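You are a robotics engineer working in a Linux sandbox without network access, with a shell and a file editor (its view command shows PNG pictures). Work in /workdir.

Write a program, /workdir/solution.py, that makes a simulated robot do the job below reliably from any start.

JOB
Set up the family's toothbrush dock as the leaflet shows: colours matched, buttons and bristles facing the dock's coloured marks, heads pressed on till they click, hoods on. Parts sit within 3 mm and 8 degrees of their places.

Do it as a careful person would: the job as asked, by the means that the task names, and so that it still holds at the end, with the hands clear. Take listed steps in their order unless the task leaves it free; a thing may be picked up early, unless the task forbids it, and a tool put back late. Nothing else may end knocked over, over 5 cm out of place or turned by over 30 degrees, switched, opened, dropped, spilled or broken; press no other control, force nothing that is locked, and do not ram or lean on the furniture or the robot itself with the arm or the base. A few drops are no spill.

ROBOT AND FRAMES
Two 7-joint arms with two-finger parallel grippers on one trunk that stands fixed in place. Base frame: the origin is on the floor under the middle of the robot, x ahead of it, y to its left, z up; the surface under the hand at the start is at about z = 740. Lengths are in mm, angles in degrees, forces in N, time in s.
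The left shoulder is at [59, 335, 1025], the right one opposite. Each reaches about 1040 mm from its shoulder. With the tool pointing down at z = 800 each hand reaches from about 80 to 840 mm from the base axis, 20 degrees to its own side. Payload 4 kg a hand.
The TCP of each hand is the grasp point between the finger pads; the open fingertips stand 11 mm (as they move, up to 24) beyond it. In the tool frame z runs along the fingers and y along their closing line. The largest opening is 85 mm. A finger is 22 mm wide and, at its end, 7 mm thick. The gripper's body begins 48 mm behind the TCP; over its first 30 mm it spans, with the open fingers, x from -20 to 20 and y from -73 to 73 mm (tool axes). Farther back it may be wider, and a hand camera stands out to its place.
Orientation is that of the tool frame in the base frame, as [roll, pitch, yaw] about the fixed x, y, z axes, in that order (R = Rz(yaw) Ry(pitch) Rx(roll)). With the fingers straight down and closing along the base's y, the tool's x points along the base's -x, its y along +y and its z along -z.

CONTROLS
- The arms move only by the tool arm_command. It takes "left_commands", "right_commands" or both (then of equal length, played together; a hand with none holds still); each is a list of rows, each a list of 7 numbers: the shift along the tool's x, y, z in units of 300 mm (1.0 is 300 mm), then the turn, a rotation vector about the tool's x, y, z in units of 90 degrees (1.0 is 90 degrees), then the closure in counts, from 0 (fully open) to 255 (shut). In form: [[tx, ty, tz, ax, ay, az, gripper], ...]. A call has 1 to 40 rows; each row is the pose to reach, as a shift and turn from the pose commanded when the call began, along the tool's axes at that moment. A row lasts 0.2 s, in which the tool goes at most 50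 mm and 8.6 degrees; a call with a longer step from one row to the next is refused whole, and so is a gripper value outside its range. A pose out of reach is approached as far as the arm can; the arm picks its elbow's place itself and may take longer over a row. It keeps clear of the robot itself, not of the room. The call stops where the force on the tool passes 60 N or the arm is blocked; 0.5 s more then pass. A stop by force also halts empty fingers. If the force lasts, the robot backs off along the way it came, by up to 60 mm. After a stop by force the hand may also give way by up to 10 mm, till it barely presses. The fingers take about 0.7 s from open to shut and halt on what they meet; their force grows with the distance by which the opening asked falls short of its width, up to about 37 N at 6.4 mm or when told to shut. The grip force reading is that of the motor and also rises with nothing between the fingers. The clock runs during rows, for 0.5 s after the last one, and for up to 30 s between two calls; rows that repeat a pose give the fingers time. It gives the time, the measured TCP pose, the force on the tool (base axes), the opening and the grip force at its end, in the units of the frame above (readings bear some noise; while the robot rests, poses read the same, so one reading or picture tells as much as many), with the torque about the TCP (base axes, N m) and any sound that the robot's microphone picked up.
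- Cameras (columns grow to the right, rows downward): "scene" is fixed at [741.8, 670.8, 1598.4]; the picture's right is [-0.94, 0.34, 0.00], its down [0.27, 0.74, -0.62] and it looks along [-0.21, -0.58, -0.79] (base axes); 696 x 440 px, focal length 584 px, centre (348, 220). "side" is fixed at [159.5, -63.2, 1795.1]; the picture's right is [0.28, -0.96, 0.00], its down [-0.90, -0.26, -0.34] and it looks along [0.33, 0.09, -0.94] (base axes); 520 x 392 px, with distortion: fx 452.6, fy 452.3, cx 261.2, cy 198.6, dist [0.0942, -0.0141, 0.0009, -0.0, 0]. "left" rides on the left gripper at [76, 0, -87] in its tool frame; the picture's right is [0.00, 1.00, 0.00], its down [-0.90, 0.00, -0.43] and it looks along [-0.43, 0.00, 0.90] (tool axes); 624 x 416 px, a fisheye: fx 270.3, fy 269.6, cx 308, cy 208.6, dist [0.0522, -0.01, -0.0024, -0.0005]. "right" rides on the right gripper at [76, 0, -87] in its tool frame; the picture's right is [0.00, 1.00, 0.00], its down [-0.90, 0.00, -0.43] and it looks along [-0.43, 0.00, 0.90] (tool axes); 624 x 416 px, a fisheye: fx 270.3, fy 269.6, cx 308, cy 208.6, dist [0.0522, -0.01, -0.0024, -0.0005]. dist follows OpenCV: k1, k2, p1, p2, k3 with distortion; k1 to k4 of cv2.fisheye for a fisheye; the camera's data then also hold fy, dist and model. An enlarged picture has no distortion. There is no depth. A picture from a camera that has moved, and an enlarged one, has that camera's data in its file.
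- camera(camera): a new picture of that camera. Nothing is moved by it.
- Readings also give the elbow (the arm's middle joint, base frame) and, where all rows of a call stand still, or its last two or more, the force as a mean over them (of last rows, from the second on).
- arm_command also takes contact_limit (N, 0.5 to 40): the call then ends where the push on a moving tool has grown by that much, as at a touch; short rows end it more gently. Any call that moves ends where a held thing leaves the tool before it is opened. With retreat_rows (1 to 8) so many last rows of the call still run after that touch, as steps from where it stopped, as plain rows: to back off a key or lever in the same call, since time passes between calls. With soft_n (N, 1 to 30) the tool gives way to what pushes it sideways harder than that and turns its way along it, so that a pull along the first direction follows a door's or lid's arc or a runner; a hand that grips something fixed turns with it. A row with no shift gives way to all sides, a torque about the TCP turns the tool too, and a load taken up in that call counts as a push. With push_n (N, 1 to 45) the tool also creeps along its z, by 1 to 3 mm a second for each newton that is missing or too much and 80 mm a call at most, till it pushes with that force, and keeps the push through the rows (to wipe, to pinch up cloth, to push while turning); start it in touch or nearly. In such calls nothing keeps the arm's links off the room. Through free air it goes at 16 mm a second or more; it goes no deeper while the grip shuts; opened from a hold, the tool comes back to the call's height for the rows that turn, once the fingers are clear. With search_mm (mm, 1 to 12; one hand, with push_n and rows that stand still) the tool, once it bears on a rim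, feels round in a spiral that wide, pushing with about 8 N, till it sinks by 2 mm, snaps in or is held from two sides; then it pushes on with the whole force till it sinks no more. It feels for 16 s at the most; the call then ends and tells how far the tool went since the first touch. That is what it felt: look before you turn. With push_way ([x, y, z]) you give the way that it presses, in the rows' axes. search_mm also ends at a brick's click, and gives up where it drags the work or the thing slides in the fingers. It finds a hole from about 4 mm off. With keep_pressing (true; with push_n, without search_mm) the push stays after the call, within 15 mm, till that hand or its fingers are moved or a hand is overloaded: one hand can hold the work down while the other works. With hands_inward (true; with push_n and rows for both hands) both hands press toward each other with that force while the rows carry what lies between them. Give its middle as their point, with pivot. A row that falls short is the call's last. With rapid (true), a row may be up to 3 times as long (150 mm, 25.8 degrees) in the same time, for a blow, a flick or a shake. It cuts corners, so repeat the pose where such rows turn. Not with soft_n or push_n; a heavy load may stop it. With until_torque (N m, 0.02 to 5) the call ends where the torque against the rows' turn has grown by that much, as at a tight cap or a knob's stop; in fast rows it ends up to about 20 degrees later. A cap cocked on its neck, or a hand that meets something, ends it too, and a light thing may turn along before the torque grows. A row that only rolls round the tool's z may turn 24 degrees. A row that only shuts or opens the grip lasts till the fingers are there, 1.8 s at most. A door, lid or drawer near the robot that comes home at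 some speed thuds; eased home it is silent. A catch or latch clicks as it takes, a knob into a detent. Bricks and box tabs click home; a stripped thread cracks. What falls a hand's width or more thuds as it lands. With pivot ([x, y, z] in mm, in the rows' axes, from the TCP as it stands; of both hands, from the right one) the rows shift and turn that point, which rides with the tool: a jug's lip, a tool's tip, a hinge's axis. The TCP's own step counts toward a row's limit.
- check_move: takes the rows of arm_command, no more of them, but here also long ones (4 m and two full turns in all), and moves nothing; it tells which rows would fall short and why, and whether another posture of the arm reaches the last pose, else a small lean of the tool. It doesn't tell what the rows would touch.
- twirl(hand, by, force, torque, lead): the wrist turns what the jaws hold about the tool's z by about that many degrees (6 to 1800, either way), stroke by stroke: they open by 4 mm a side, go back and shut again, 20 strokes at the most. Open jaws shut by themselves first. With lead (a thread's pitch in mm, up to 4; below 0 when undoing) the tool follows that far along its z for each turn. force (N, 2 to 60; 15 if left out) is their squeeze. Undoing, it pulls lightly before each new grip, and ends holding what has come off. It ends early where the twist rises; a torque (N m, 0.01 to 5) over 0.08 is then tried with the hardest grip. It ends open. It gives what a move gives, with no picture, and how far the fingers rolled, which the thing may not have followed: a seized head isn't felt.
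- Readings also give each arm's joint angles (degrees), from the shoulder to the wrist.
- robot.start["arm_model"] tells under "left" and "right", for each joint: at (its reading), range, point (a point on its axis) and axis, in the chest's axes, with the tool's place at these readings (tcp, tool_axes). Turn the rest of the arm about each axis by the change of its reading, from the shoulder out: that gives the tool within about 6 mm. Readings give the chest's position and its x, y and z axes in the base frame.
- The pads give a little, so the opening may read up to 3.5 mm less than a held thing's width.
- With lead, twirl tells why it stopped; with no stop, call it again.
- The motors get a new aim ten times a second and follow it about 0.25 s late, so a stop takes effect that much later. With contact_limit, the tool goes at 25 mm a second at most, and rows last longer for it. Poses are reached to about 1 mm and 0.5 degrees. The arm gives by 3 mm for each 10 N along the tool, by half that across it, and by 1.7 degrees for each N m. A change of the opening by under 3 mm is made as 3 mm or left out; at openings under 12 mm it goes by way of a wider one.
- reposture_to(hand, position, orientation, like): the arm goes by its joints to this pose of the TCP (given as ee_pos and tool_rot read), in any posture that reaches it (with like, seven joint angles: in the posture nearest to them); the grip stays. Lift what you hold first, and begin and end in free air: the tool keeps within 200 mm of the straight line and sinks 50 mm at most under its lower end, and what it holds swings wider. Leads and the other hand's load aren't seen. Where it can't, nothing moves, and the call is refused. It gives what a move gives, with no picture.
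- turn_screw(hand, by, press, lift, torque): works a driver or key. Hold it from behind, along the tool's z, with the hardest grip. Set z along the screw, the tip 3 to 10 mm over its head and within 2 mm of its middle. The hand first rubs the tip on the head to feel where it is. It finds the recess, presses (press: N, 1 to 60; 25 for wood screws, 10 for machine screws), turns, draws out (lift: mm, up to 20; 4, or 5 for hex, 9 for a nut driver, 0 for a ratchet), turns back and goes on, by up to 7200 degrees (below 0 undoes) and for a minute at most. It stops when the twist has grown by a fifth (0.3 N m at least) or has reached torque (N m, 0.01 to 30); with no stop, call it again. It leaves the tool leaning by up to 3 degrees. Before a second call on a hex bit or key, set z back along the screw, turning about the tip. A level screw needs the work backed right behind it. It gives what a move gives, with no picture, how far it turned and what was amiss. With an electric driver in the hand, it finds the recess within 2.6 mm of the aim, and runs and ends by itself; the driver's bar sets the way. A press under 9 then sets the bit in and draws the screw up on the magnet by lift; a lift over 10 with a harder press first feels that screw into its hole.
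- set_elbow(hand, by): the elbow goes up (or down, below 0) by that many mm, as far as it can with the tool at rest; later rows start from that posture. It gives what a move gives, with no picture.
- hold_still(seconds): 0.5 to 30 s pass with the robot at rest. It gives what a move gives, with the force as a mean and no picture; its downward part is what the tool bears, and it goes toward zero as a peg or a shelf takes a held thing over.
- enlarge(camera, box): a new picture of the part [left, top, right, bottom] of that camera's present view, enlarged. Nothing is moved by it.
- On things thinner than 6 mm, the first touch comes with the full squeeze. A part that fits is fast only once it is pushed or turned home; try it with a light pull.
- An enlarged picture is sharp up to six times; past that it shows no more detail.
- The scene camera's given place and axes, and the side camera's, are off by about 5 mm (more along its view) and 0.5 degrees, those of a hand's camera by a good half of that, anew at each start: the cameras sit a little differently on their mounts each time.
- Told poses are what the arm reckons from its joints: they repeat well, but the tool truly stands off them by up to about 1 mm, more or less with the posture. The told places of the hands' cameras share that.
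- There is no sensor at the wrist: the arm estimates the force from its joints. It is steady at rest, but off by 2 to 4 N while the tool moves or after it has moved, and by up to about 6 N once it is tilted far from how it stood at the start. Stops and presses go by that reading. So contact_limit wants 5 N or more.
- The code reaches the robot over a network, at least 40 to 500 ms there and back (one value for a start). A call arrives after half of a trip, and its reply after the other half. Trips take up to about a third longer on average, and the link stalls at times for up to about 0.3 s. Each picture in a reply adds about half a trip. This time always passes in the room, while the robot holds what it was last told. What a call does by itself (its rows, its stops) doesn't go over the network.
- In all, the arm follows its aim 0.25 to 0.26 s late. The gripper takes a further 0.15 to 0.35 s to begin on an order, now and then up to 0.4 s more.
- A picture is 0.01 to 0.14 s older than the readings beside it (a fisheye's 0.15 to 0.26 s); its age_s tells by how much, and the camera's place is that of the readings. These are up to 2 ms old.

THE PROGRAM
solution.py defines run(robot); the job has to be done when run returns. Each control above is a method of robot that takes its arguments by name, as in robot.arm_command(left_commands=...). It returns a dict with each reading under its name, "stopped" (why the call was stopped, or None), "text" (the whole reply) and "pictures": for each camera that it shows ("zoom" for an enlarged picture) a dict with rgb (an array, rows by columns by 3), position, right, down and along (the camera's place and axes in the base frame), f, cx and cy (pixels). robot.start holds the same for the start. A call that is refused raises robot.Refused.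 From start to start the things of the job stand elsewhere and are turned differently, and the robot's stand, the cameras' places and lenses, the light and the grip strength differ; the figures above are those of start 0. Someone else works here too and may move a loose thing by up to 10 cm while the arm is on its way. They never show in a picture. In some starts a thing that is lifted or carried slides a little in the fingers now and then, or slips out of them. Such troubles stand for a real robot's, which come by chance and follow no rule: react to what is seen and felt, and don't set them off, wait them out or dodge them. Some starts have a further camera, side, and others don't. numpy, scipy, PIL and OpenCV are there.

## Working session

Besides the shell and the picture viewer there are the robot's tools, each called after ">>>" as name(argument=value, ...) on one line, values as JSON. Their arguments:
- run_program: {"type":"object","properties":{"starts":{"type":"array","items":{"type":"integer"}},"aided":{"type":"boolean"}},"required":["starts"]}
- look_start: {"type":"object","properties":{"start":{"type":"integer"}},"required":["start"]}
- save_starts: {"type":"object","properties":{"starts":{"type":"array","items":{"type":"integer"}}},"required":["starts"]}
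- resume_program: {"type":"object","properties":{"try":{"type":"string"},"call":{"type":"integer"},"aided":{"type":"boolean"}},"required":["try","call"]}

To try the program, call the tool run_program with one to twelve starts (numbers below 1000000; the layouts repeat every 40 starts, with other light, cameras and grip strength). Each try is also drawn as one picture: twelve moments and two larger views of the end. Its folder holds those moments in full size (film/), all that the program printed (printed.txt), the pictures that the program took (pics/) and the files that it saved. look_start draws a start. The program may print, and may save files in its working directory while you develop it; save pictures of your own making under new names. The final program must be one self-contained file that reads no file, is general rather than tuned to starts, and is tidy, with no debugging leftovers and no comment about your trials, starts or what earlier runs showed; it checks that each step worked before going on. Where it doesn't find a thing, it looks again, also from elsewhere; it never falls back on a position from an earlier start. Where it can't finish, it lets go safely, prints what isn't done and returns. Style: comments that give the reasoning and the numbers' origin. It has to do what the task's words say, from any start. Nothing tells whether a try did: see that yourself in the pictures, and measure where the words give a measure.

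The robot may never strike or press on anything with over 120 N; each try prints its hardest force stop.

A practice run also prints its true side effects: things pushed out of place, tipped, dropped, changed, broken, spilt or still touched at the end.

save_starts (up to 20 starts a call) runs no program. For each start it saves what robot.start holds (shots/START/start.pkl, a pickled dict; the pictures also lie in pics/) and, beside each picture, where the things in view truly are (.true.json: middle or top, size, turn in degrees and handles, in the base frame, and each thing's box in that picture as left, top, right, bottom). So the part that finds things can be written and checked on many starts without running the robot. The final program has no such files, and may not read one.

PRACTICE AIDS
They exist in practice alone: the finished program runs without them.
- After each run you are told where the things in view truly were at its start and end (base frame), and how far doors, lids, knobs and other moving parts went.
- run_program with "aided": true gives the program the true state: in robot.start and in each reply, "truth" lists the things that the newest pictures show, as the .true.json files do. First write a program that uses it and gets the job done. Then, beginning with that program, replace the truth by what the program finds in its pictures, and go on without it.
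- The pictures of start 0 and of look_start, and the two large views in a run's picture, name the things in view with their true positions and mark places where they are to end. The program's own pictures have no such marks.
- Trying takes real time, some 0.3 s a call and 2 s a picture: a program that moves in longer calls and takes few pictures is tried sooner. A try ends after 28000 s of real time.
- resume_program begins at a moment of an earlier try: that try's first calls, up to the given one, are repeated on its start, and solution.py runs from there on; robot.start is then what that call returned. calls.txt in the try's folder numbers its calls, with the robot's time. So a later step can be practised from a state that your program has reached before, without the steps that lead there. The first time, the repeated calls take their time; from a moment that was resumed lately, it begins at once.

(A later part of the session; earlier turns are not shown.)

```bash
cd /workdir && cat dev/src/50_plan.py
```

```text
# ---------------------------------------------------------------------------------------------
# The things, the room they make up, and planning in it
# ---------------------------------------------------------------------------------------------

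# grip_z:   height of the grip on the part; the pads reach at most `grip_depth` lower. That keeps
#           them off a handle's button and, with a ring, off the table.
# faces:    (azimuth of the hand, y of the grip's middle, width) for a part that isn't round.
# width:    of a round part. squeeze: how far the asked opening falls short of the width.
# period:   the turn about its axis after which it fits the same; 0 if any turn does.
# twist:    how far it may be seen turned from its seat. Later steps turn a handle by up to 4 degrees.
# seat:     its foot when in place, from the socket's middle at table height.
# entry:    how far above its seat it first meets what takes it.
# binds:    from this height above its seat on it is well in, and may grip what takes it.
# rests:    the ways other than upright in which it can lie, as the direction that is then down.
# patch:    length and width of the patch of paint that it shows when it lies.
Kind = collections.namedtuple(
    "Kind", "name height grip_z grip_depth faces width squeeze period twist seat entry binds rests patch")
BEAKERS = Kind("beaker", 80, 75, 13, None, 55.5, 4, 0, 0, (0, 0, 22), 12, 6, ((1, 0, -0.054),), (65, 50))
HANDLES = Kind("handle", 169, 117, 11, None, 26.5, 9, 360, 3, (0, 0, 9), 25, 18, ((1, 0, 0),), (124, 26))
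RINGS = Kind("collar ring", 8, 6, 4.3, None, 17.2, 5, 0, 0, (0, 0, 148.8), 29, 5.5, ((1, 0, 0),), (15, 12))
HEADS = Kind("head", 74, 63, 9, ((90, 0.3, 12), (270, 0.3, 12), (0, -4.7, 15.2), (180, -4.7, 15.2)),
             None, 9, 360, 4, (0, 0, 158), 20, 15,
             ((0, 1, 0.07), (0, -1, -0.1), (1, -0.15, 0.015), (-1, -0.15, 0.015)), (74, 14))
HOODS = Kind("hood", 28, 17, 10, ((90, 0, 17.5), (270, 0, 17.5), (0, 0, 20.5), (180, 0, 20.5)),
             None, 4.5, 180, 5, (0, -4.8, 207), 25, 18, ((1, 0, 0), (0, 1, 0), (0, 0, 1)), (24, 19))
STEPS = (BEAKERS, HANDLES, RINGS, HEADS, HOODS)
TILTS = (-38, -30, -15, 0, 10, 20, 30, 38, 46, 54, 62)  # beyond these the hand's body meets the table
AZIMUTHS = np.arange(0, 360, 15.0)


def shape_of(kind, colour):
    if kind in (HANDLES, RINGS):
        return (handle_shape if kind is HANDLES else ring_shape)(colour)
    return {BEAKERS: BEAKER, HEADS: HEAD, HOODS: HOOD}[kind]


def on_brush(kind):
    """Where a part of this kind sits, in the frame of its brush's handle."""
    return pose(np.subtract(kind.seat, HANDLES.seat))


def surface(shape, spacing):
    """Points all over a shape, about `spacing` apart."""
    points = np.vstack([piece.surface(spacing) for piece in solids(shape)])
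    return points[np.unique((points / (0.6 * spacing)).round(), axis=0, return_index=True)[1]]


@functools.lru_cache(None)
def hand_points(opening):
    fingers = finger_shape(opening)
    corners = [piece.corners for piece in fingers]
    return np.vstack([*corners, surface(fingers[:4], 4), surface(fingers[4:], 7), surface(HAND_BODY, 11)])


class Body:
    """Something that stands in the room. When it is lost, its pose is where it was last seen."""

    def __init__(self, name, shape, T):
        self.name, self.shape, self.pose, self.lost, self.reliefs = name, shape, T, False, {}
        self.paint = shape[0].paint
        self.searches = 0  # fruitless ones, since it was lost
        self.corners = np.vstack([piece.corners for piece in shape])

    def __str__(self):
        return self.name

    @property
    def missing(self):
        """Whether it is a part that two searches haven't turned up, and so isn't near where it was."""
        return self.lost and self.searches > 1 and isinstance(self, Part)

    def points(self):
        return surface(self.shape, 6)

    def relief(self, margin):
        """The cells that it covers when grown by `margin`, and the height of its top there."""
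        key = margin, self.pose.tobytes()
        if key not in self.reliefs:
            corners = apply(self.pose, self.corners)[:, :2]
            cells = np.nonzero(((GRID > corners.min(0) - 2 * margin) & (GRID < corners.max(0) + 2 * margin)).all(-1))
            sky = self.pose[:3, 3] + 1e5 * UP
            floor = np.column_stack([GRID[cells], np.full(len(cells[0]), TABLE_Z)])
            back = inverse(self.pose)
            share = np.min([piece.entry(apply(back, sky), apply(back, floor), margin)
                            for piece in solids(self.shape)], axis=0)
            self.reliefs[key] = cells, sky[2] + share * (TABLE_Z - sky[2])
        return self.reliefs[key]

    def whereabouts(self, margin):
        """Like `relief`, for a thing that may have been moved by 100 mm."""
        half_x, half_y, height = self.corners.max(axis=0)
        foot = TABLE_Z if self.lost else self.pose[2, 3]
        place = upright(self.pose[:3, 3], yaw_of(self.pose))
        return footprint(place, half_x + 100 + margin, half_y + 100 + margin), foot + height + margin

    def bears(self, other):
        """Whether that thing stands over this one's footprint."""
        return (np.abs(apply(inverse(self.pose), other.pose[:3, 3])[:2]) < self.corners[:, :2].max(0)).all()


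class Part(Body):
    def __init__(self, kind, colour, T):
        super().__init__(f"{colour} {kind.name}" if colour else kind.name, shape_of(kind, colour), T)
        self.kind, self.colour = kind, colour
        self.socket = None  # its x on the dock once it is in place
        self.checked = False  # it has been seen to sit there
        self.doubts = 0  # looks in a row that didn't confirm that
        self.needs_press = False
        self.yaw_known = kind is not HANDLES
        self.gripped_at = None
        self.laid_at = []  # where it has been set down on its way

    def untried(self, plan):
        """Whether the plan sets it down in a new way. An old one has shown that it leads no further."""
        return all(distance > 30 or angle > 25 for distance, angle in (gap(plan.goal, T) for T in self.laid_at))

    def lose(self, last_seen):
        self.lost, self.searches, self.socket, self.pose = True, 0, None, last_seen
        self.yaw_known = self.kind is not HANDLES

    @property
    def middle(self):
        return apply(self.pose, self.kind.height / 2 * UP)

    @property
    def standing(self):
        return lean_of(self.pose) < 30

    @property
    def lying(self):
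        return 30 <= lean_of(self.pose) < 150

    @property
    def heading(self):
        return bearing_of(self.pose[:, 2 if self.lying else 0])

    def rested(self, axes, place):
        """Its pose when it is turned like that and rests with its middle over `place`."""
        middle = axes[:, 2] * self.kind.height / 2
        return pose(place - (*middle[:2], (self.corners @ axes[2]).min()), axes)

    def faces(self):
        faces = self.kind.faces or [(azimuth, 0, self.kind.width) for azimuth in AZIMUTHS]
        if self.lying:  # the fingers close level and across its length
            _, middle, width = faces[0 if abs(self.pose[2, 0]) < 0.7 else 2]
            return [(0, middle, width), (180, middle, width)]
        return faces

    def grip_point(self, face):
        """Where it is gripped, in its own frame. Upside down, that is as far from its other end."""
        z = self.kind.grip_z if lean_of(self.pose) < 150 else self.kind.height - self.kind.grip_z
        return np.array([0, face[1], z])

    def grasp(self, face, tilt):
        """The tool pose that takes the part by this face."""
        point = apply(self.pose, self.grip_point(face))
        # The grip's point lies `depth` over the pads' lowest corner and as far within them as can be.
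        depth = min(self.kind.grip_depth, point[2] - apply(self.pose, self.corners)[:, 2].min() - 1.7)
        sine, cosine = np.sin(np.radians(abs(tilt))), np.cos(np.radians(tilt))
        from_side = min(11, 0.5 * depth / max(sine, 1e-6))
        from_tip = (depth - from_side * sine) / cosine
        on_pad = np.sign(tilt) * (from_side - 11), 0, fingertip_z(face[2]) - from_tip
        axes = tool_axes(self.heading + face[0], tilt)
        return pose(point - axes @ on_pad, axes)


def cells_of(points):
    cells = ((points[..., :2] - GRID[0, 0]) / CELL).round().astype(int)
    return tuple(np.clip(cells, 0, np.array(GRID.shape[:2]) - 1).T)


def clearances(ground, T, points):
    world = apply(T, points)
    return world[:, 2] - ground[cells_of(world)]


def lift(ground, T, points):
    """How far a thing at T has to rise for its points to clear the ground."""
    return -clearances(ground, T, points).min()


def upright_tilt(held):
    """The tilt of the tool at which a part that it holds like that stands upright."""
    return np.degrees(np.arctan2(held[0, 2], -held[2, 2]))


def usable(tilt):
    return TILTS[0] - 4 < tilt < TILTS[-1] + 4


class Plan(collections.namedtuple("Plan", "cost arm part face tilt opening held goal")):
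    """A way to take a part: `held` is its pose in the tool frame, `goal` the pose that it is brought to."""

    @property
    def tool(self):
        return self.part.grasp(self.face, self.tilt)


def cheapest_first(plans):
    return sorted((plan for plan in plans if plan.cost < np.inf), key=lambda plan: plan.cost)


class Room:
    """Heights over the table's cells. Nothing overhangs, so from a free pose the way up is free."""

    def __init__(self):
        self.bodies = []
        self.table = np.ones(GRID.shape[:2], bool)
        self.walls = ~self.table
        self.uncharted = 270.0  # till the table has been surveyed, the leaflet's height counts all over

    def set_table(self, table):
        """Walls may stand close round the table, except on the robot's side."""
        self.table, self.uncharted = table, 0.0
        self.walls = ~ndimage.binary_dilation(table, iterations=int(45 / CELL))
        self.walls &= (GRID[..., 0] > 500) | (np.abs(GRID[..., 1]) > 600)

    def ground(self, margin, without=(), floor=0.8):
        chart = np.where(self.walls, 3000.0, TABLE_Z + floor + self.uncharted)
        lost = [body for body in self.bodies if body.lost]
        for body in self.bodies:
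            if body not in without and not body.missing:
                adrift = body.lost or any(other.bears(body) for other in lost if not isinstance(other, Part))
                cells, top = body.whereabouts(margin) if adrift else body.relief(margin)
                chart[cells] = np.maximum(chart[cells], top)
        return chart

    def route(self, arm, start, end, points, margin=22, without=(), low=False):
        """Up, across and down. The wrist swings about the shoulder, so it stays within reach, and
        the hand turns the way that its last joint allows. A `low` route climbs only near its end."""
        ground = self.ground(margin, without, floor=min(margin, 12))
        ends = []
        for T in start, end:
            wrist, (azimuth, tilt) = arm.wrist(T), attitude(T)
            ends.append([bearing_of(wrist), np.hypot(*wrist[:2]), wrap(azimuth - bearing_of(wrist)), tilt, T[2, 3]])
        if gap(start, arm.pose)[0] < 5:
            ends[0][2] = wrap(ends[0][2] + arm.sign * arm.joints[6]) - arm.sign * arm.joints[6]
        change = np.abs(np.subtract(*ends))
        count = int(max(gap(start, end)[0] / 20, change[0] / 2.5, change[2:4].max() / 5)) + 2

        def swing(bow):
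            """The poses, drawn in towards the shoulder by `bow` midway, and the height that each needs."""
            poses = []
            for inward, (bearing, radius, roll, tilt, z) in zip(bow * np.sin(np.linspace(0, np.pi, count)),
                                                                np.linspace(*ends, count)):
                axes, radius = tool_axes(bearing + roll, tilt), max(radius - inward, min(radius, 330))
                place = arm.shoulder + radius * spin([0, 0, bearing])[:, 0] + WRIST_TO_TCP * axes[:, 2]
                poses.append(pose((*place[:2], min(z, start[2, 3]) if low else z), axes))
            return poses, np.array([T[2, 3] + max(lift(ground, T, points), 0) for T in poses])

        path, need = swing(0)
        if need.max() > max(start[2, 3], end[2, 3]) + 80:  # a way in front of the leaflet is better than one over it
            path, need = min((path, need), swing(3 * count), swing(6 * count), key=lambda way: way[1].mean())
        leaving = np.logical_and.accumulate(need > 1300)[:-1].sum()  # a start too near a wall has to be left
        need[:leaving] = start[2, 3]
        need[-1] = max(need[-1], end[2, 3])
        if need.max() > 1300:
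            arm.shunned.append(end)
            raise Setback("no way round the walls")
        apart = np.abs(np.subtract.outer(np.arange(count), np.arange(count)))
        heights = (need - 20 * np.maximum(apart - 1, 0)).max(axis=1)  # an even ramp over each obstacle
        path = [shifted(T, (z - T[2, 3]) * UP) for T, z in zip(path, heights)]
        # Rows may be twice as long as these samples. A repeated pose keeps a corner from being cut.
        return path[:1] + path[:-1:2] + path[-1:] * 2 + [end]

    def pose_costs(self, without):
        """A function that prices a tool pose by the arm's strain and the hand's clearance."""
        grounds = [(self.ground(margin, without), price) for margin, price in ((12, 1), (6, 4), (2.5, np.inf))]
        memo = {}

        def cost(arm, T, opening, rise):
            key = arm.side, round(opening), T.round(2).tobytes()
            if key not in memo:
                total = 0.5 * (arm.strain(T) + arm.strain(shifted(T, rise * UP)))
                for ground, price in grounds:
                    if total == np.inf or lift(ground, T, hand_points(round(opening))) <= 0:
                        break
                    total += price
                memo[key] = total
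            return memo[key]

        return cost

    def picks(self, arms, part, cost=None):
        """Every way to take the part, as plans without a goal."""
        cost, found = cost or self.pose_costs([part]), []
        for arm, face, tilt in itertools.product(arms, part.faces(), TILTS):
            tool = part.grasp(face, tilt)
            # A tilt of 20 lets the camera look nearly down on the part and still see its foot.
            liking = ((tilt - (10 if part.kind is RINGS else 20)) / 25) ** 2 + (face[1] < -1)
            total, opening = min((cost(arm, tool, face[2] + spare, 70) + price, face[2] + spare)
                                 for spare, price in ((16, 0), (9, 1.5)))
            found.append(Plan(total + liking, arm, part, face, tilt, opening, inverse(tool) @ part.pose, None))
        return cheapest_first(found)

    @staticmethod
    def plans(picks, goal, period, cost):
        """The ways to go on from these picks to `goal`, turned by any multiple of `period`."""
        goals = turned(goal, np.arange(0, 360, period or 15.0))
        return cheapest_first(
            pick._replace(goal=T, cost=pick.cost + cost(pick.arm, T @ inverse(pick.held), pick.face[2] + 9,
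                                                        pick.part.kind.entry + 25))
            for pick in picks for T in goals)

    def elbow_room(self, without):
        """How far each cell is from the next thing and from the table's edge, up to 90 mm."""
        free = self.table & (self.ground(2.5, without) < TABLE_Z + 2)
        return np.minimum(ndimage.distance_transform_edt(free) * CELL, 90)

    def free_spots(self, part, wishes=tuple(itertools.product((470, 600), (-200, 0, 200)))):
        """Places on the table with room all round, near the wished ones (those that both hands reach)."""
        room = self.elbow_room([part])
        return [T[:3, 3] for wish in wishes
                for T in peaks((room > 30) * (room + 200 - 0.2 * np.linalg.norm(GRID - wish, axis=-1)), 1, 0, 0)]

    def layings(self, picks, spots, leans=(0,)):
        """The ways to go on from these picks to a spot on the table, with the part at one of the leans."""
        found = []
        for part in {pick.part for pick in picks}:
            cost, ground = self.pose_costs([part]), self.ground(12, [part])
            for pick, lean in itertools.product((pick for pick in picks if pick.part is part), leans):
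                tilt = wrap(upright_tilt(pick.held) + lean)
                for spot, azimuth in itertools.product(spots, AZIMUTHS) if usable(tilt) else ():
                    goal = part.rested(tool_axes(azimuth, tilt) @ pick.held[:3, :3], spot)
                    # A small part that was turned over may leave the pads lower than itself; it is
                    # then let go that far above the table.
                    tool = goal @ inverse(pick.held)
                    drop = max(TABLE_Z + 1 - apply(tool, hand_points(round(pick.face[2]))[:32])[:, 2].min(), 0)
                    if drop < 13 and lift(ground, shifted(goal, UP), part.corners) <= 0:
                        price = pick.cost + drop / 5 + cost(pick.arm, shifted(tool, drop * UP), pick.face[2] + 9, 50)
                        found.append(pick._replace(cost=price, goal=shifted(goal, drop * UP)))
        return cheapest_first(found)

    def relays(self, arms, part, leans, onward):
        """Ways to set the part down at one of the leans so that a second grip can go on with it.
        `onward` gives the ways that go on from a list of picks."""
        stand_in, first = copy.copy(part), {}
        for plan in self.layings(self.picks(arms, part)[:40], self.free_spots(part), leans):
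            stand_in.pose = plan.goal
            turn = round(stand_in.heading / 30) if part.kind.period or stand_in.lying else 0
            first.setdefault((*stand_in.middle[:2].round(), turn), plan)
        there, found = self.pose_costs([part]), []
        for plan in list(first.values())[:48]:
            stand_in.pose = plan.goal
            ways_on = onward(self.picks(arms, stand_in, there))
            found += [plan._replace(cost=plan.cost + then.cost) for then in ways_on[:1]]
        return cheapest_first(found)

    def rightings(self, arms, part):
        """Yields the ways to stand a fallen part up, then the ways to lay it so that it can be."""
        yield self.layings(self.picks(arms, part), self.free_spots(part, [part.middle[:2]]) + self.free_spots(part))
        yield self.relays(arms, part, (-90, 90), lambda picks: [p for p in picks if usable(upright_tilt(p.held))])

    def pinches(self, arms, points, without):
        """Ways to get the pads round some of these points, as (price, arm, pose, opening), the best first."""
        cost, ground, found = self.pose_costs(without), self.ground(2.5, without, floor=1.5), []
        points = points[points[:, 2] > points[:, 2].max() - 70]  # the fingers are no longer than that
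        middle = points.mean(axis=0)
        along = (points - middle) @ np.linalg.svd(points - middle, full_matrices=False)[2][0]
        for out in np.unique(np.linspace(along.min(), along.max(), 7)[1:-1] * (np.ptp(along) > 50)):
            spot = points[np.abs(along - out) < 15].mean(axis=0)
            local = [(points - spot) @ spin([0, 0, azimuth]) for azimuth in AZIMUTHS]
            spans = np.array([np.percentile(p[np.abs(p[:, 0]) < 11, 1], (0, 100)) for p in local])
            widths = np.ptp(spans, axis=1)
            # Where the width is least, the pads lie flat on the part and it won't be squeezed out.
            askew = widths > np.minimum(np.roll(widths, 1), np.roll(widths, -1)) + 0.5
            # Against the dock or between two brushes, a small part has to be nipped as it comes.
            for i, tilt, aside, (depth, spare) in itertools.product(
                    np.nonzero(widths < np.where(askew, 30, 75))[0], TILTS, (-7, 0, 7), ((8, 9), (3, 5), (0, 5))):
                axes, opening = tool_axes(AZIMUTHS[i], tilt), widths[i] + spare
                T = pose(spot - axes @ (aside, -spans[i].mean(), fingertip_z(widths[i]) - depth), axes)
                T = shifted(T, max(lift(ground, T, hand_points(round(opening))) + 0.1, 0) * UP)
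                x, _, z = apply(inverse(T), spot)
                short = z - fingertip_z(widths[i])
                if short < 2 and abs(x) < 9:
                    price = (abs(out) / 12 + abs(x) / 5 + beyond(short, -4, 3) + (tilt / 40) ** 2
                             + 6 * askew[i] + 9 - spare)
                    found += [(price + cost(arm, T, opening, 50), arm, T, opening) for arm in arms]
        return sorted((way for way in found if way[0] < np.inf), key=lambda way: way[0])

    def vantages(self, arm, points, cameras, attitudes=None):
        """Free tool poses whose camera shows the points, as (price, pose), the best first.
        `cameras` are (price, place) pairs."""
        ground, hand = self.ground(22, floor=22), hand_points(85)
        found, now = [], attitude(arm.pose)[0]
        for azimuth, tilt in attitudes or itertools.product(AZIMUTHS, (0, 15, 30, 45)):
            axes = tool_axes(azimuth, tilt)
            for price, camera in cameras:
                T = pose(camera - axes @ CAMERA[:3, 3], axes)
                seen = apply(inverse(T @ CAMERA), points)
                across, down = (seen[:, :2] / np.maximum(seen[:, 2:], 1)).T
                # The open fingers reach up to 0.2 below the picture's middle, the palm to 0.55.
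                lowest = np.where(np.abs(across) < 0.17, 0.42, 0.17)
                if np.abs(across).max() < 0.7 and down.min() > -0.7 and (down < lowest).all():
                    found.append((price + arm.strain(T) + abs(wrap(azimuth - now)) / 120, T))
        found.sort(key=lambda entry: entry[0])
        return ((cost, T) for cost, T in found if cost < np.inf and lift(ground, T, hand) <= 0)
```

```bash
cd /workdir && cat dev/src/40_arm.py dev/src/00_head.py dev/src/10_shapes.py
```

```text
# ---------------------------------------------------------------------------------------------
# One arm with its gripper and camera
# ---------------------------------------------------------------------------------------------

UPPER_ARM, FOREARM, WRIST_TO_TCP = 421.0, 314.6, 309.5  # from robot.start["arm_model"]
CAMERA = pose((76, 0, -87), spin([0, -25.45, 0]) @ spin([0, 0, 90]))  # in the tool frame
PARK = np.array([400.0, 480.0, 1030.0])  # the left hand's; the right one's is its mirror image


class Setback(Exception):
    """A step didn't work out; the job looks at things again and tries anew."""


def beyond(value, limit, scale):
    return (max(value - limit, 0) / scale) ** 2


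def attitude(T):
    """The azimuth and tilt that tool_axes takes, for a tool that closes about level."""
    azimuth = np.degrees(np.arctan2(T[0, 1], -T[1, 1]))
    return azimuth, np.degrees(np.arctan2(T[:3, 2] @ spin([0, 0, azimuth])[:, 0], -T[2, 2]))


class Arm:
    def __init__(self, robot, side):
        self.robot, self.side, self.sign = robot, side, 1 if side == "left" else -1
        self.shoulder = np.array([60, 330 * self.sign, robot.start["chest position"][2]])
        self.park = pose(PARK * (1, self.sign, 1), tool_axes(0, 0))
        self.eye = Eye()
        self.lens = View(robot.start["pictures"][side], self.eye)
        # The told camera and the told tool differ by a slowly changing shift of about 1 mm. All
        # poses here go by the camera, since it does the measuring.
        self.shift = np.zeros(3)
        self.read(robot.start)
        self.shift = (self.lens.told @ inverse(CAMERA))[:3, 3] - self.pose[:3, 3]
        self.commanded = self.reading
        self.asked_opening = self.opening
        self.load = self.held = None  # the thing in the fingers, and its pose in the tool frame
        self.shunned = []  # poses that proved out of reach or otherwise bad

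    def read(self, reply):
        axes = Rotation.from_euler("xyz", reply[self.side + "_tool_rot"], degrees=True).as_matrix()
        self.reading = pose(reply[self.side + "_ee_pos"], axes)
        self.opening = reply[self.side + "_grip_width"]
        self.joints = np.array(reply[self.side + "_joint angles"])
        self.force = np.array(reply[self.side + "_wrist_force"])

    @property
    def pose(self):
        return shifted(self.reading, self.shift)

    @property
    def aim(self):
        """The pose last commanded, from which the next rows count."""
        return shifted(self.commanded, self.shift)

    @property
    def flipped(self):
        """Whether the wrist or the shoulder has passed through straight and come out bent the other
        way. One of its joints then ends just where the hand is needed most."""
        return self.joints[5] < 0 or (self.joints[1] < 0 and abs(self.joints[0]) > 60)

    def wrist(self, T):
        return T[:3, 3] - WRIST_TO_TCP * T[:3, 2] - self.shoulder

    def strain(self, T):
        """0 for an easy pose, growing as joints near their ends, inf out of reach (elbow up)."""
        wrist = self.wrist(T)
        span = np.linalg.norm(wrist)
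        other_arm = np.linspace(self.shoulder[:2], PARK[:2] * (1, self.sign), 4) * (1, -1)  # when parked
        room = min(np.linalg.norm(p[:2] - other_arm, axis=1).min() for p in (T[:3, 3], wrist + self.shoulder))
        if not 290 < span < 725 or room < 240 or wrist[0] < 60:
            return np.inf
        if any(np.abs(T[:3, 3] - S[:3, 3]).max() < 20 and gap(T, S)[1] < 12 for S in self.shunned):
            return np.inf
        out = wrist / span
        normal = unit(np.cross(UP, out))
        along = (UPPER_ARM ** 2 - FOREARM ** 2 + span ** 2) / (2 * span)
        elbow = along * out + np.sqrt(UPPER_ARM ** 2 - along ** 2) * np.cross(out, normal)
        forearm = (wrist - elbow) / FOREARM
        hinge = unit(np.cross(forearm, T[:3, 2]))
        rise, twist, bend, roll = np.degrees(np.arccos(np.clip(
            [elbow @ np.cross(normal, UP) / UPPER_ARM, hinge @ normal, forearm @ T[:3, 2], -hinge @ T[:3, 1]],
            -1, 1)))
        if bend > 114 or twist > 130 or roll > 168:  # the wrist's joints end at 117 and 175
            return np.inf
        return (beyond(span, 640, 40) + beyond(380, span, 45) + beyond(bend, 98, 8) + beyond(35, bend, 12)
                + beyond(twist, 70, 25) + beyond(roll, 115, 25) + beyond(rise, 80, 12) + beyond(330, room, 60))

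    def rows(self, poses, opening):
        closure = int(round(np.interp(opening, (0, 18.5, 52, 85), (255, 200, 100, 0))))  # the gripper's counts
        rows, turn = [], np.zeros(3)
        for T in poses:
            step = inverse(self.aim) @ T
            short = spin_vector(step[:3, :3])
            # Past a half turn the same rotation vector has to go on growing, not flip over.
            turn = min(short, short - 360 * unit(short), key=lambda v, last=turn: np.linalg.norm(v - last))
            rows.append([*(step[:3, 3] / 300).tolist(), *(turn / 90).tolist(), closure])
        return {self.side + "_commands": rows}

    def can_follow(self, path):
        keep = np.unique(np.linspace(0, len(path) - 1, 40).round().astype(int))
        try:
            reply = self.robot.check_move(**self.rows([path[i] for i in keep], self.asked_opening))
        except self.robot.Refused:
            return False
        return "fall short" not in reply["text"]

    def move(self, path, step=45.0, rest=2, **options):
        """Goes through the poses. Returns the last reply, whose "stopped" tells of an early end."""
        poses = [self.aim]
        for T in path:
            start, (distance, angle) = poses[-1], gap(poses[-1], T)
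            count = int(max(distance / step, angle / 6.5)) + 1
            poses += [between(start, T, (i + 1) / count) for i in range(count)]
        poses = poses[1:] + poses[-1:] * rest
        while poses:
            # Rotation vectors wrap at a half turn, so one call stays well short of that.
            count = len(list(itertools.takewhile(lambda T: gap(self.aim, T)[1] < 120, poses[:40])))
            part, poses = poses[:count], poses[count:]
            before = self.aim
            reply = self.robot.arm_command(**self.rows(part, self.asked_opening), **options)
            self.read(reply)
            distance, angle = gap(part[-1], self.pose)
            if options and distance > 1.2 and not reply["stopped"]:
                trust = 0.0  # the tool is held back by what it presses on, and the command stands
            elif reply["stopped"] or distance > 2.5 or angle > 1.5 or gap(before, part[-1])[0] > 150:
                trust = 1.0
            else:
                trust = 0.35  # the tool lands some 0.3 mm off its aim, anew each time
            self.commanded = shifted(between(part[-1], self.pose, trust), -self.shift)
            if reply["stopped"] or (poses and (distance > 25 or angle > 8)):
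                break
        return reply

    def go(self, path, step=45.0):
        """A move through free air, which has to arrive."""
        reply = self.move(path, step)
        if not reply["stopped"] and 3 < gap(self.pose, path[-1])[0] < 25:  # the arm may lag, or its aim have drifted
            reply = self.move(path[-1:], step)
        self.check_load()
        distance, angle = gap(self.pose, path[-1])
        if reply["stopped"] or distance > 4 or angle > 2.5:
            self.shunned.append(path[-1])
            raise Setback(f"the {self.side} hand didn't get where it was sent")

    def feel(self, path, limit=7.0, step=3.0):
        """A slow move that ends at a touch. The force reading wanders by 4 N, hence the limit."""
        reply = self.move(path, step=step, rest=1, contact_limit=limit)
        self.ease()
        return reply

    def press(self, force):
        """Pushes down, harder step by step, till there is a click. Returns whether there was one."""
        start, unloaded = self.pose, self.force[2]
        for _ in range(14):
            missing = force - (self.force[2] - unloaded)
            drift = self.pose[:3, 3] - start[:3, 3]
            if missing < 0 or drift[2] < -16:  # nothing has further than that to go
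                break
            # The arm pushes with up to 3.3 N for each mm. It yields sideways too, which is steered out.
            step = -drift * (1, 1, 0) - np.clip(missing / 3.3, 2, 6) * UP
            reply = self.move([shifted(self.aim, step)], step=4, rest=1, contact_limit=28)
            if reply["stopped"] or reply.get("heard"):
                break
        self.ease()
        return bool(reply.get("heard"))

    def ease(self):
        """Takes the push off, so that the tool doesn't lunge when it comes free."""
        if gap(self.pose, self.aim)[0] > 1.2:
            self.move([self.pose], step=12)

    def grip(self, opening):
        self.asked_opening = float(np.clip(opening, 0, 85))
        self.move([], rest=4)

    def raise_elbow(self):
        """The elbow drifts aside from move to move, and then the wrist's joints run out sooner."""
        if abs(self.joints[2]) > 25:
            with contextlib.suppress(self.robot.Refused):
                self.read(self.robot.set_elbow(hand=self.side, by=200))
                self.commanded = self.reading

    def reposture(self):
        """Brings the elbow up and bends shoulder and wrist the usual way, with the tool ending where it is."""
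        angles = Rotation.from_matrix(self.reading[:3, :3]).as_euler("xyz", degrees=True)
        self.read(self.robot.reposture_to(hand=self.side, position=self.reading[:3, 3].tolist(),
                                          orientation=angles.tolist(), like=[0, 5, 0, 90, 0, 60, 0]))
        self.commanded = self.reading

    def check_load(self):
        """The fingers are asked to shut further than their load lets them, so a loss shows."""
        if self.load and self.opening < self.load.gripped_at - 2.5:
            thing, self.load = self.load, None
            thing.lose(self.pose @ self.held)
            raise Setback(f"the {thing} slipped out of the fingers")

    def view_of(self, picture):
        tool = told_pose(picture) @ inverse(CAMERA)
        self.shift += 0.4 * (tool[:3, 3] - self.pose[:3, 3])
        return View(picture, self.eye, [(finger_shape(self.opening) + HAND_BODY[:1], tool)])

    def look(self):
        return self.view_of(self.robot.camera(camera=self.side)["pictures"][self.side])

    def zoom(self, points, border):
        """An enlarged picture that shows the points with `border` mm round them."""
        camera = self.pose @ CAMERA @ self.eye.mount
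        pixels = self.lens.pixels(np.reshape(points, (-1, 3)), camera)
        nearest = np.linalg.norm(np.reshape(points, (-1, 3)) - camera[:3, 3], axis=1).min()
        size = np.array(self.lens.rgb.shape[1::-1])
        half = np.clip(np.ptp(pixels, axis=0).max() / 2 + border * self.lens.focal[0] / nearest, 40, 170)
        middle = np.clip((pixels.min(axis=0) + pixels.max(axis=0)) / 2, half, size - half)
        box = [int(v) for v in (*(middle - half), *(middle + half))]
        return self.view_of(self.robot.enlarge(camera=self.side, box=box)["pictures"]["zoom"])


"""Sets up the toothbrush dock in the leaflet's order: beaker, handles, collar rings, heads, hoods.

The hand cameras survey the table and are calibrated on the dock. Each part is then measured by
fitting its outline to enlarged pictures: where it stands, again in the fingers, and once more in its
seat. What has slipped or been moved is searched for and taken again.

All lengths are mm and all angles degrees. Poses are 4 x 4 matrices in the base frame.
"""
import collections
import contextlib
import copy
import functools
import itertools

import cv2
import numpy as np
from scipy import ndimage, optimize
from scipy.spatial import ConvexHull
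from scipy.spatial.transform import Rotation

# ---------------------------------------------------------------------------------------------
# Poses
# ---------------------------------------------------------------------------------------------

UP = np.array([0.0, 0.0, 1.0])


def pose(position=(0, 0, 0), axes=np.eye(3)):
    T = np.eye(4)
    T[:3, :3], T[:3, 3] = axes, position
    return T


def spin(vector):
    return Rotation.from_rotvec(vector, degrees=True).as_matrix()


def spin_vector(axes):
    return Rotation.from_matrix(axes).as_rotvec(degrees=True)


def upright(position, yaw=0.0):
    return pose(position, spin([0, 0, yaw]))


def shifted(T, by):
    return pose(T[:3, 3] + by, T[:3, :3])


def turned(T, angles, pivot=None, axis=UP):
    """T turned by each of the angles about an axis through `pivot`, or through its origin."""
    pivot = T[:3, 3] if pivot is None else pivot
    return [pose(pivot, spin(angle * axis)) @ shifted(T, -pivot) for angle in angles]


def inverse(T):
    return pose(-T[:3, :3].T @ T[:3, 3], T[:3, :3].T)


def apply(T, points):
    return np.asarray(points, float) @ T[:3, :3].T + T[:3, 3]


def bearing_of(vector):
    return np.degrees(np.arctan2(vector[1], vector[0]))


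def yaw_of(T):
    return bearing_of(T[:, 0])


def lean_of(T):
    return np.degrees(np.arccos(np.clip(T[2, 2], -1, 1)))


def wrap(angle, period=360.0):
    return (angle + period / 2) % period - period / 2


def unit(vector):
    return vector / np.maximum(np.linalg.norm(vector, axis=-1, keepdims=True), 1e-9)


def gap(A, B):
    """Distance and angle between two poses."""
    return np.linalg.norm(A[:3, 3] - B[:3, 3]), np.linalg.norm(spin_vector(A[:3, :3].T @ B[:3, :3]))


def between(A, B, share):
    turn = spin(share * spin_vector(A[:3, :3].T @ B[:3, :3]))
    return pose(A[:3, 3] + share * (B[:3, 3] - A[:3, 3]), A[:3, :3] @ turn)


def grid_of(*lines):
    return [np.array(point, float) for point in itertools.product(*lines)]


def on_axis(T, *heights):
    return apply(T, np.outer(heights, UP))


def tool_axes(azimuth, tilt):
    """Fingers closing level, the camera's side facing `azimuth`; `tilt` swings the tips that way."""
    return spin([0, 0, azimuth]) @ spin([0, -tilt, 0]) @ np.diag([1.0, -1.0, -1.0])


# ---------------------------------------------------------------------------------------------
# Shapes. A shape is a list of convex pieces. Its origin is the middle of its foot, z is up and
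# its front (marks, button, bristles) faces -y. Sizes are measured from enlarged pictures.
# ---------------------------------------------------------------------------------------------


class Piece:
    """A convex solid or, with `facing`, a flat mark that shows from that side only."""

    def __init__(self, corners, paint, facing=None):
        self.corners, self.paint, self.facing = np.asarray(corners, float), paint, facing
        if facing is None:
            self.planes = np.unique(ConvexHull(self.corners).equations.round(5), axis=0)

    def surface(self, spacing):
        """Points all over it, at most `spacing` apart."""
        points = []
        for corners in self.corners[ConvexHull(self.corners).simplices]:
            n = int(np.linalg.norm(corners - np.roll(corners, 1, axis=0), axis=1).max() / spacing) + 1
            mix = np.array([(i, j, n - i - j) for i in range(n + 1) for j in range(n + 1 - i)]) / n
            points.append(mix @ corners)
        return np.vstack(points)

    def skin(self):
        """Enough points to draw it by. A fisheye bends long edges, so their ends alone won't do."""
        return self.surface(25) if np.ptp(self.corners, axis=0).max() > 90 else self.corners

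    def entry(self, eye, points, grow):
        """Share of the way from `eye` to each point at which that ray enters; inf if it misses."""
        room = grow - self.planes[:, 3] - self.planes[:, :3] @ eye
        rate = (points - eye) @ self.planes[:, :3].T
        share = room / np.where(np.abs(rate) < 1e-9, 1e-9, rate)
        enter = np.where(rate < 0, share, -np.inf).max(axis=1)
        leave = np.where(rate < 0, np.inf, share).min(axis=1)
        return np.where((enter < leave) & (leave > 0), enter, np.inf)


def circle(radius, centre=(0, 0, 0), corners=32):
    a = np.linspace(0, 2 * np.pi, corners, endpoint=False)
    return np.stack([radius * np.cos(a), radius * np.sin(a), 0 * a], axis=1) + centre


def lathe(paint, *profile):
    """A turned piece from (radius, height) pairs."""
    return Piece(np.vstack([circle(r, (0, 0, z)) for r, z in profile]), paint)


def block(paint, low, high, rounding=0.0):
    low, high = np.add(low, rounding), np.subtract(high, rounding)
    ways = np.array([w for w in itertools.product((0, 1), repeat=3) if any(w)], float)
    corners = [np.where(np.array(side) > 0, high, low) + rounding * unit(ways) * side
               for side in itertools.product((-1, 1), repeat=3)]
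    return Piece(np.unique(np.vstack(corners), axis=0), paint)


def disc(paint, radius, centre, facing=UP):
    rim = circle(radius) if facing[2] else circle(radius)[:, [0, 2, 1]]
    return Piece(rim + centre, paint, np.array(facing, float))


def moved(shape, T):
    return [Piece(apply(T, p.corners), p.paint, None if p.facing is None else T[:3, :3] @ p.facing)
            for p in shape]


def solids(shape):
    return [p for p in shape if p.facing is None]


TABLE_Z = 740.0
COLOURS = ("teal", "pink", "yellow", "red")
SOCKETS_X = (-135.0, -75.0, -15.0, 45.0)
WELL_X = 118.0
GAPS_X = (-105.0, -45.0, 15.0, 74.5)  # midway between the things that stand in the dock
PEGS_X = (-75.0, -25.0, 25.0, 75.0)
FRONT = (0, -1, 0)

DOCK = ([block("white", (-165, -40, 0), (165, 40, 34), 3), disc(None, 26.2, (WELL_X, 0, 32))]
        + [disc(None, 14.2, (x, 0, 32)) for x in SOCKETS_X]
        + [disc(None, 5.5, (x, -28, 34)) for x in SOCKETS_X])
RACK = [block("wood", (-100, -23, 0), (100, 23, 16), 1.5)]
# The leaflet is a board that leans back over its base plate; its origin is under the front edge.
LEAFLET = [Piece([(x, y, z) for x in (-216, 216)
                  for y, z in ((0, 0), (205, 0), (150, 268), (165, 262))], "white")]
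BEAKER = [lathe("beaker", (22.5, 0), (24, 2), (28.15, 79.3), (27.65, 80)), disc(None, 25, (0, 0, 80))]
HEAD = [lathe("white", (7, 0), (7, 14), (3.5, 35.7)), lathe("white", (3.5, 35.7), (3.1, 52)),
        block("white", (-6, -2.2, 50), (6, 2.9, 74), 2.1),
        block("white", (-4.6, -12.3, 52), (4.6, -1, 71.7), 0.8)]
HEAD += [Piece([(x + side, y, 71.8) for side in (-0.45, 0.45) for y in (-12, -2.6)], "dark", UP)
         for x in (-1.72, 1.72)]  # the gaps between the tufts
HOOD = [block("purple", (-8.75, -10.25, 0), (8.75, 10.25, 28), 2),
        Piece([(x, y, 0) for x in (-7.25, 7.25) for y in (-8.25, 8.25)], None, -UP)]
PANEL = [Piece([(x, -12.85, z) for x in (-4.5, 4.5) for z in (70, 110)], "white", np.array(FRONT)),
         disc("dark", 3.6, (0, -14, 100.6), FRONT)]
# Creases in a handle's top. Seen from the hand that holds it, they tell which way it leans.
CREASES = [disc(None, r, (0, 0, z)) for r, z in ((8.8, 139.8), (4.8, 147.8), (1.1, 168.8))]


def handle_shape(colour):
    return [lathe(colour, (12, 0), (13.55, 2), (13.55, 100), (12.8, 124.5)),
            lathe("white", (12.8, 124.5), (11.8, 134.8), (8.8, 139.8)),
            lathe("white", (4.8, 139.8), (4.8, 147.8), (3.8, 148.8)),
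            lathe("steel", (2, 148.8), (2, 166.7), (1, 168.8))]


def ring_shape(colour):
    return [lathe(colour, (8.4, 0), (8.65, 0.3), (8.65, 7.5), (8.15, 8)), disc(None, 5.2, (0, 0, 7.3))]


def fingertip_z(opening):
    """How far the tips stand beyond the TCP: each finger swings on a link of 57 mm."""
    return 11 + np.sqrt(57.15 ** 2 - (opening / 2 - 5.3) ** 2) - 43.4


def finger_shape(opening):
    """Both fingers with their linkages, in the tool frame."""
    tip, inner = fingertip_z(opening), opening / 2
    pad = [(11, inner, tip), (11, inner + 7, tip), (11, inner, tip - 38), (11, inner + 7, tip - 38)]
    back = [(7.5, inner + 7, tip - 2), (7.5, inner + 13, tip - 14), (7.5, inner + 7, tip - 38),
            (7.5, inner + 14, tip - 38)]
    link = [(13.5, inner, tip - 38), (13.5, inner + 17, tip - 36), (20, 6, -58), (20, 52 + inner / 2, -52),
            (20, 6, -80), (20, 52 + inner / 2, -80)]
    return [Piece([(sx * x, side * y, z) for x, y, z in corners for sx in (-1, 1)], "black")
            for corners in (pad, back, link) for side in (-1, 1)]


# Palm, cable box, camera, camera bracket and wrist, in the tool frame.
HAND_BODY = [block("black", (-20, -30, -80), (20, 30, -48)), lathe("black", (39, -72), (46, -150)),
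             block("black", (-54, -27, -112), (-28, 27, -62)), block("black", (40, -24, -128), (102, 24, -74)),
             block("white", (30, -50, -178), (82, 50, -112)), lathe("white", (48, -150), (50, -350))]
```

```bash
cd /workdir && ls runs/042_start30 | head -30; sed -n 770,795p runs/042_start30/calls.txt | cut -c1-260; wc -l runs/042_start30/calls.txt; cat dev/debug.py
```

```text
calls.txt
f001_0.jpg
f002_0.jpg
f003_0.jpg
f003_1.jpg
f004_0.jpg
f005_0.jpg
f006_0.jpg
f007_0.jpg
f008_0.jpg
f008_1.jpg
f009_0.jpg
f010_0.jpg
f011_0.jpg
f011_1.jpg
f012_0.jpg
f013_0.jpg
f014_0.jpg
f015_0.jpg
f016_0.jpg
f017_0.jpg
f017_1.jpg
f018_0.jpg
f019_0.jpg
f020_0.jpg
f020_1.jpg
f021_0.jpg
f022_0.jpg
f023_0.jpg
f024_0.jpg
770 1468.3 s check_move
771 1471.4 s arm_command
772 1471.7 s camera
773 1477.5 s arm_command
774 1479.2 s set_elbow
775 1479.4 s check_move
776 1483.3 s arm_command
777 1483.6 s camera
778 1485.0 s check_move
779 1488.1 s arm_command
780 1488.3 s enlarge
781 1489.3 s check_move
782 1492.0 s arm_command
783 1492.3 s enlarge
784 1493.1 s check_move
785 1496.6 s arm_command
786 1496.9 s enlarge
787 1514.9 s arm_command
788 1515.1 s check_move
789 1515.4 s check_move
790 1522.3 s arm_command
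791 1527.5 s arm_command
792 1529.4 s arm_command
793 1530.7 s arm_command
794 1533.6 s arm_command
795 1535.9 s arm_command
1553 runs/042_start30/calls.txt
# ======== debug hooks (dev builds only) ========
import pickle, time, traceback, os
np.set_printoptions(precision=1, suppress=True, linewidth=220)
_LOG = open('log.txt', 'w'); _N = [0]; _T0 = time.time(); _CALLS = [0]; _LAST = [None]; _SEEN = {}
def log(*a): print(*a, file=_LOG, flush=True)
def _s(T): return '(%.1f %.1f %.1f y%.1f l%.1f)' % (*T[:3, 3], bearing_of(T[:, 2]) if 30 < lean_of(T) < 150 else yaw_of(T), lean_of(T))
def _t(T): return '(%.1f %.1f %.1f az%.0f t%.0f)' % (*T[:3, 3], *attitude(T))
def _draw(view, shape, T, blockers, label):
    l = Outline(shape, T, view, blockers, count=150); k = 400 / max(view.rgb.shape[:2])
    im = np.zeros((400, 400, 3), np.uint8); r = cv2.resize(view.rgb, None, fx=k, fy=k, interpolation=cv2.INTER_AREA); im[:r.shape[0], :r.shape[1]] = r[:400, :400]
    if len(l.points):
        w = max(0.5 * l.scale, 2.5); m, q = l.edges(view, w)
        for p, mm, qq in zip(l.pixels, m, q):
            cv2.circle(im, tuple(np.int32(np.round(((p + .5) * k - .5) * 16))), 12, (0, 255, 0) if qq > 0.4 and abs(mm) < 0.6 * w else (255, 0, 0), -1, cv2.LINE_AA, 4)
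    cv2.putText(im, label, (3, 393), 0, 0.45, (255, 255, 0), 1, cv2.LINE_AA)
    return im
_fit = fit
_sh = lambda s: [(p.corners, p.paint, p.facing) for p in s]
def fit(shape, guess, views, spread, blockers=(), **k):
    r = _fit(shape, guess, views, spread, blockers, **k); _N[0] += 1
    who = [f.name for f in traceback.extract_stack() if not f.name.startswith('<') and f.name not in ('fit_at_rest', 'g', 'likeliest')][-2]
    log(f'    fit{_N[0]} {who} {_s(guess)}>{_s(r.pose)} s={r.support:.2f} e={r.evidence:.0f}')
    for i, v in enumerate(views[-3:]):
        cv2.imwrite(f'f{_N[0]:03d}_{i}.jpg', _draw(v, shape, r.pose, blockers, f'{_N[0]} {who} {r.support:.2f}')[..., ::-1], [1, 80])
    pickle.dump(dict(who=who, shape=_sh(shape), guess=guess, pose=r.pose, support=r.support, spread=spread, k={a: b for a, b in k.items() if a != 'eye'},
                     blockers=[(_sh(s), T) for s, T in blockers if len(s) < 6],
                     views=[dict(n=v.n, told=v.told, mount=v.eye.mount, tint=v.eye.table_tint, blockers=[(_sh(s), T) for s, T in v.blockers]) for v in views]), _PK); _PK.flush()
    return r
_PK = open('fits.pkl', 'wb')
_vi = View.__init__
def _vinit(self, picture, *a, **k):
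    _vi(self, picture, *a, **k); self.n = tuple(picture['position']) + (picture['f'], picture['cx'], picture['cy'])
View.__init__ = _vinit
def _wrap(cls, name, before=None, after=None):
    f = getattr(cls, name)
    def g(self, *a, **k):
        if before:
            t = before(self, *a, **k)
            if t: log(t)
        r = f(self, *a, **k)
        if after:
            t = after(self, r, *a, **k)
            if t: log(t)
        return r
    setattr(cls, name, g)
def _after_move(s, r, path, *a, **k):
    who = [f.name for f in traceback.extract_stack() if f.name not in ('g', 'go', 'feel', 'travel', '_after_move', '_dropping', 'ease')][-1]
    e = (s.pose[:3, 3] - path[-1][:3, 3]) if len(path) else ''
    return f'      #{_CALLS[0]} {s.side[0]} {who} {_t(s.pose)} e{e} w{s.opening} F{s.force} J{s.joints.round().astype(int)}' + (f' STOP {r["stopped"].split(": ")[-1][:40]}' if r['stopped'] else '') + (f' HEARD {r["heard"]}' if r.get('heard') else '')
def _dump(s):
    d = dict(arms=[(a.eye.mount, a.eye.table_tint, a.shift, a.commanded, a.asked_opening) for a in s.arms], table=np.packbits(s.room.table), colours=s.colours,
             fixed=[(b.pose, b.lost) for b in (s.dock, s.rack, s.leaflet)],
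             parts=[(STEPS.index(p.kind), p.colour, p.pose, {k: v for k, v in vars(p).items() if isinstance(v, (bool, float, int, type(None), np.floating)) and k != 'colour'}) for p in s.parts])
    pickle.dump(d, open(f'state{_CALLS[0]:04d}.pkl', 'wb'))
def _restore(s, d):
    for a, v in zip(s.arms, d['arms']): a.eye.mount, a.eye.table_tint, _, _, a.asked_opening = v
    s.room.set_table(np.unpackbits(d['table'])[:GRID[..., 0].size].reshape(GRID.shape[:2]) > 0); s.colours = d['colours']
    s.dock, s.rack, s.leaflet = [Body(n, sh, v[0]) for n, sh, v in zip(('dock', 'rack', 'leaflet'), (DOCK, RACK, LEAFLET), d['fixed'])]
    s.dock.lost, s.rack.lost = d['fixed'][0][1], d['fixed'][1][1]
    s.parts = []
    for k, c, T, more in d['parts']:
        s.parts.append(Part(STEPS[k], c, T)); vars(s.parts[-1]).update(more)
    s.room.bodies = [s.dock, s.leaflet, s.rack, *s.parts]
_wrap(Arm, 'move', after=_after_move)
_wrap(Arm, 'raise_elbow', before=lambda s: abs(s.joints[2]) > 25 and f'      elbow {s.side} J{s.joints.round().astype(int)}')
_wrap(Arm, 'can_follow', after=lambda s, r, *a: None if r else f'   check failed {s.side}: {_LAST[0]["text"].split("fall short")[-1][:12]} {_LAST[0]["text"].split("(",1)[-1][:130]}')
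_wrap(Job, 'advance', before=lambda s: _dump(s) if s.colours and not any(a.load for a in s.arms) else None)
_wrap(Job, 'fill', before=lambda s, k, x: f'FILL {k.name} {x} call {_CALLS[0]} real {time.time()-_T0:.0f}')
_wrap(Job, 'find', before=lambda s, b: f'FIND {b} {_s(b.pose)} call {_CALLS[0]} real {time.time()-_T0:.0f}', after=lambda s, r, b: f'  FOUND {b} lost={b.lost} {_s(b.pose)}')
_wrap(Job, 'suspects', after=lambda s, r, *a: f'  suspects {[(round(float(o),2), p.round().tolist()) for o, p in r]} lost: {[str(b) for b in s.room.bodies if b.lost]}')
_wrap(Job, 'turn_in_place', before=lambda s, p, a: f'  TURN {p} {p.socket} by {a:.1f} call {_CALLS[0]}')
_wrap(Job, 'take', before=lambda s, p: f'  TAKE {p.part} {_s(p.part.pose)} {p.arm.side} face {np.array(p.face)} tilt {p.tilt} open {p.opening} cost {p.cost:.1f} goal {_s(p.goal)}')
_wrap(Job, 'calibrate', after=lambda s, r, a, d: f'  MOUNT {a.side} {len(r)} views {a.eye.mount[:3,3]} {10 * spin_vector(a.eye.mount[:3,:3])} dock {_s(s.dock.pose)}')
_wrap(Job, 'put', before=lambda s, a, x, g: f'  PUT call {_CALLS[0]}')
_wrap(Job, 'check', before=lambda s, p: f'CHECK {p} {p.socket} call {_CALLS[0]}')
_wrap(Job, 'see_on_seat', after=lambda s, r, p: f'   off {None if r is None else round(r, 1)} {_s(inverse(s.seat_of(p.kind, p.socket)) @ p.pose)}')
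_wrap(Job, 'fetch', before=lambda s, p, t: f'  DRAG {p} lost={p.lost} n{len(t)} {t.mean(0)} {np.ptp(t, axis=0)} call {_CALLS[0]}')
_wrap(Job, 'set_down', before=lambda s, a, g: f'  SETDOWN {_s(g)} call {_CALLS[0]}')
for _n in 'measure_socket', 'measure_stack': _wrap(Job, _n, after=lambda s, r, *a: f'   seat {_s(r)}')
_wrap(Job, 'take_stock', after=lambda s, r, *a: 'PARTS ' + '; '.join(f'{p} {p.pose[:2,3].round().astype(int)}' + ' LOST' * p.lost for p in s.parts) + f' dock {_s(s.dock.pose)}')
_adv = Job.advance
def _advance(s):
    try: return _adv(s)
    except (ValueError, IndexError, cv2.error): log('!! ERROR', traceback.format_exc()); raise
Job.advance = _advance
_si = Setback.__init__
def _sinit(self, *a): _si(self, *a); log('!! SETBACK', *a, 'call', _CALLS[0])
Setback.__init__ = _sinit
_HELD = {}
def _truth(tr, r):
    things = tr['things'] if isinstance(tr, dict) else tr
    out = []; skip = None
    for arm in (_JOB[0].arms if _JOB else []):
        if arm.load and arm.side + '_ee_pos' in r:
            T = pose(r[arm.side + '_ee_pos'], Rotation.from_euler('xyz', r[arm.side + '_tool_rot'], degrees=True).as_matrix())
            mid = apply(T @ arm.held, arm.load.corners); mid = (mid.min(0) + mid.max(0)) / 2
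            same = [t for t in things if arm.load.kind.name in t['name'] and 'centre' in t and 'rack' not in t['name'] and np.linalg.norm(t['centre'] - mid) < 25]
            if same:
                skip = t = min(same, key=lambda t: np.linalg.norm(t['centre'] - mid)); loc = apply(inverse(T), t['centre'])
                key = arm.side, id(arm.load), arm.load.gripped_at, arm.load.pose.tobytes(); old = _HELD.setdefault(key, loc)
                if np.linalg.norm(loc - old) > 2.2:
                    _HELD[key] = loc; log(f'!! SLID {arm.load} by {T[:3,:3] @ (loc - old)} tool {loc - old} t{t["tilt"]} call {_CALLS[0]}')
    for t in things:
        if t is skip: continue
        c = np.array(t.get('centre', t.get('top', [0, 0, 0]))); key = (*c, t.get('yaw') or 0, t.get('tilt') or 0); old = _SEEN.setdefault(t['name'], [])
        if not any(np.abs(np.subtract(o[:3], c)).max() < 2.5 and abs(wrap(o[3] - key[3])) < 3 and abs(o[4] - key[4]) < 3 for o in old):
            old.append(key); out.append(f"{t['name'].replace('toothbrush ', '').replace('collar ', '')} {c.astype(int)} y{key[3]:.0f} t{key[4]}")
    if out: log('        truth', '; '.join(out))
class _Proxy:
    def __init__(s, r): s._r = r; s.start = r.start; s.Refused = r.Refused
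    def __getattr__(s, n):
        def call(**k):
            _CALLS[0] += 1
            try: r = getattr(s._r, n)(**k)
            except Exception as e: log('!! REFUSED', n, e); _LAST[0] = dict(text=str(e)); raise
            _LAST[0] = r
            if r.get('truth'): _truth(r['truth'], r)
            return r
        return call
_RESUME = None; _HOOK = None; _JOB = []
def run(robot):
    try:
        proxy = _Proxy(robot)
        if _RESUME:
            proxy.start = dict(robot.start); proxy.start['pictures'] = {s: robot.camera(camera=s)['pictures'][s] for s in ('left', 'right')}
        job = Job(proxy)
        if _RESUME: _restore(job, pickle.loads(_RESUME))
        _JOB.append(job)
        if _HOOK: _HOOK(job)
        else: job.work(); job.withdraw(); job.report()
    except Exception: log(traceback.format_exc()); print(traceback.format_exc()[-300:])
    log('END calls', _CALLS[0], 'real', round(time.time() - _T0))
```

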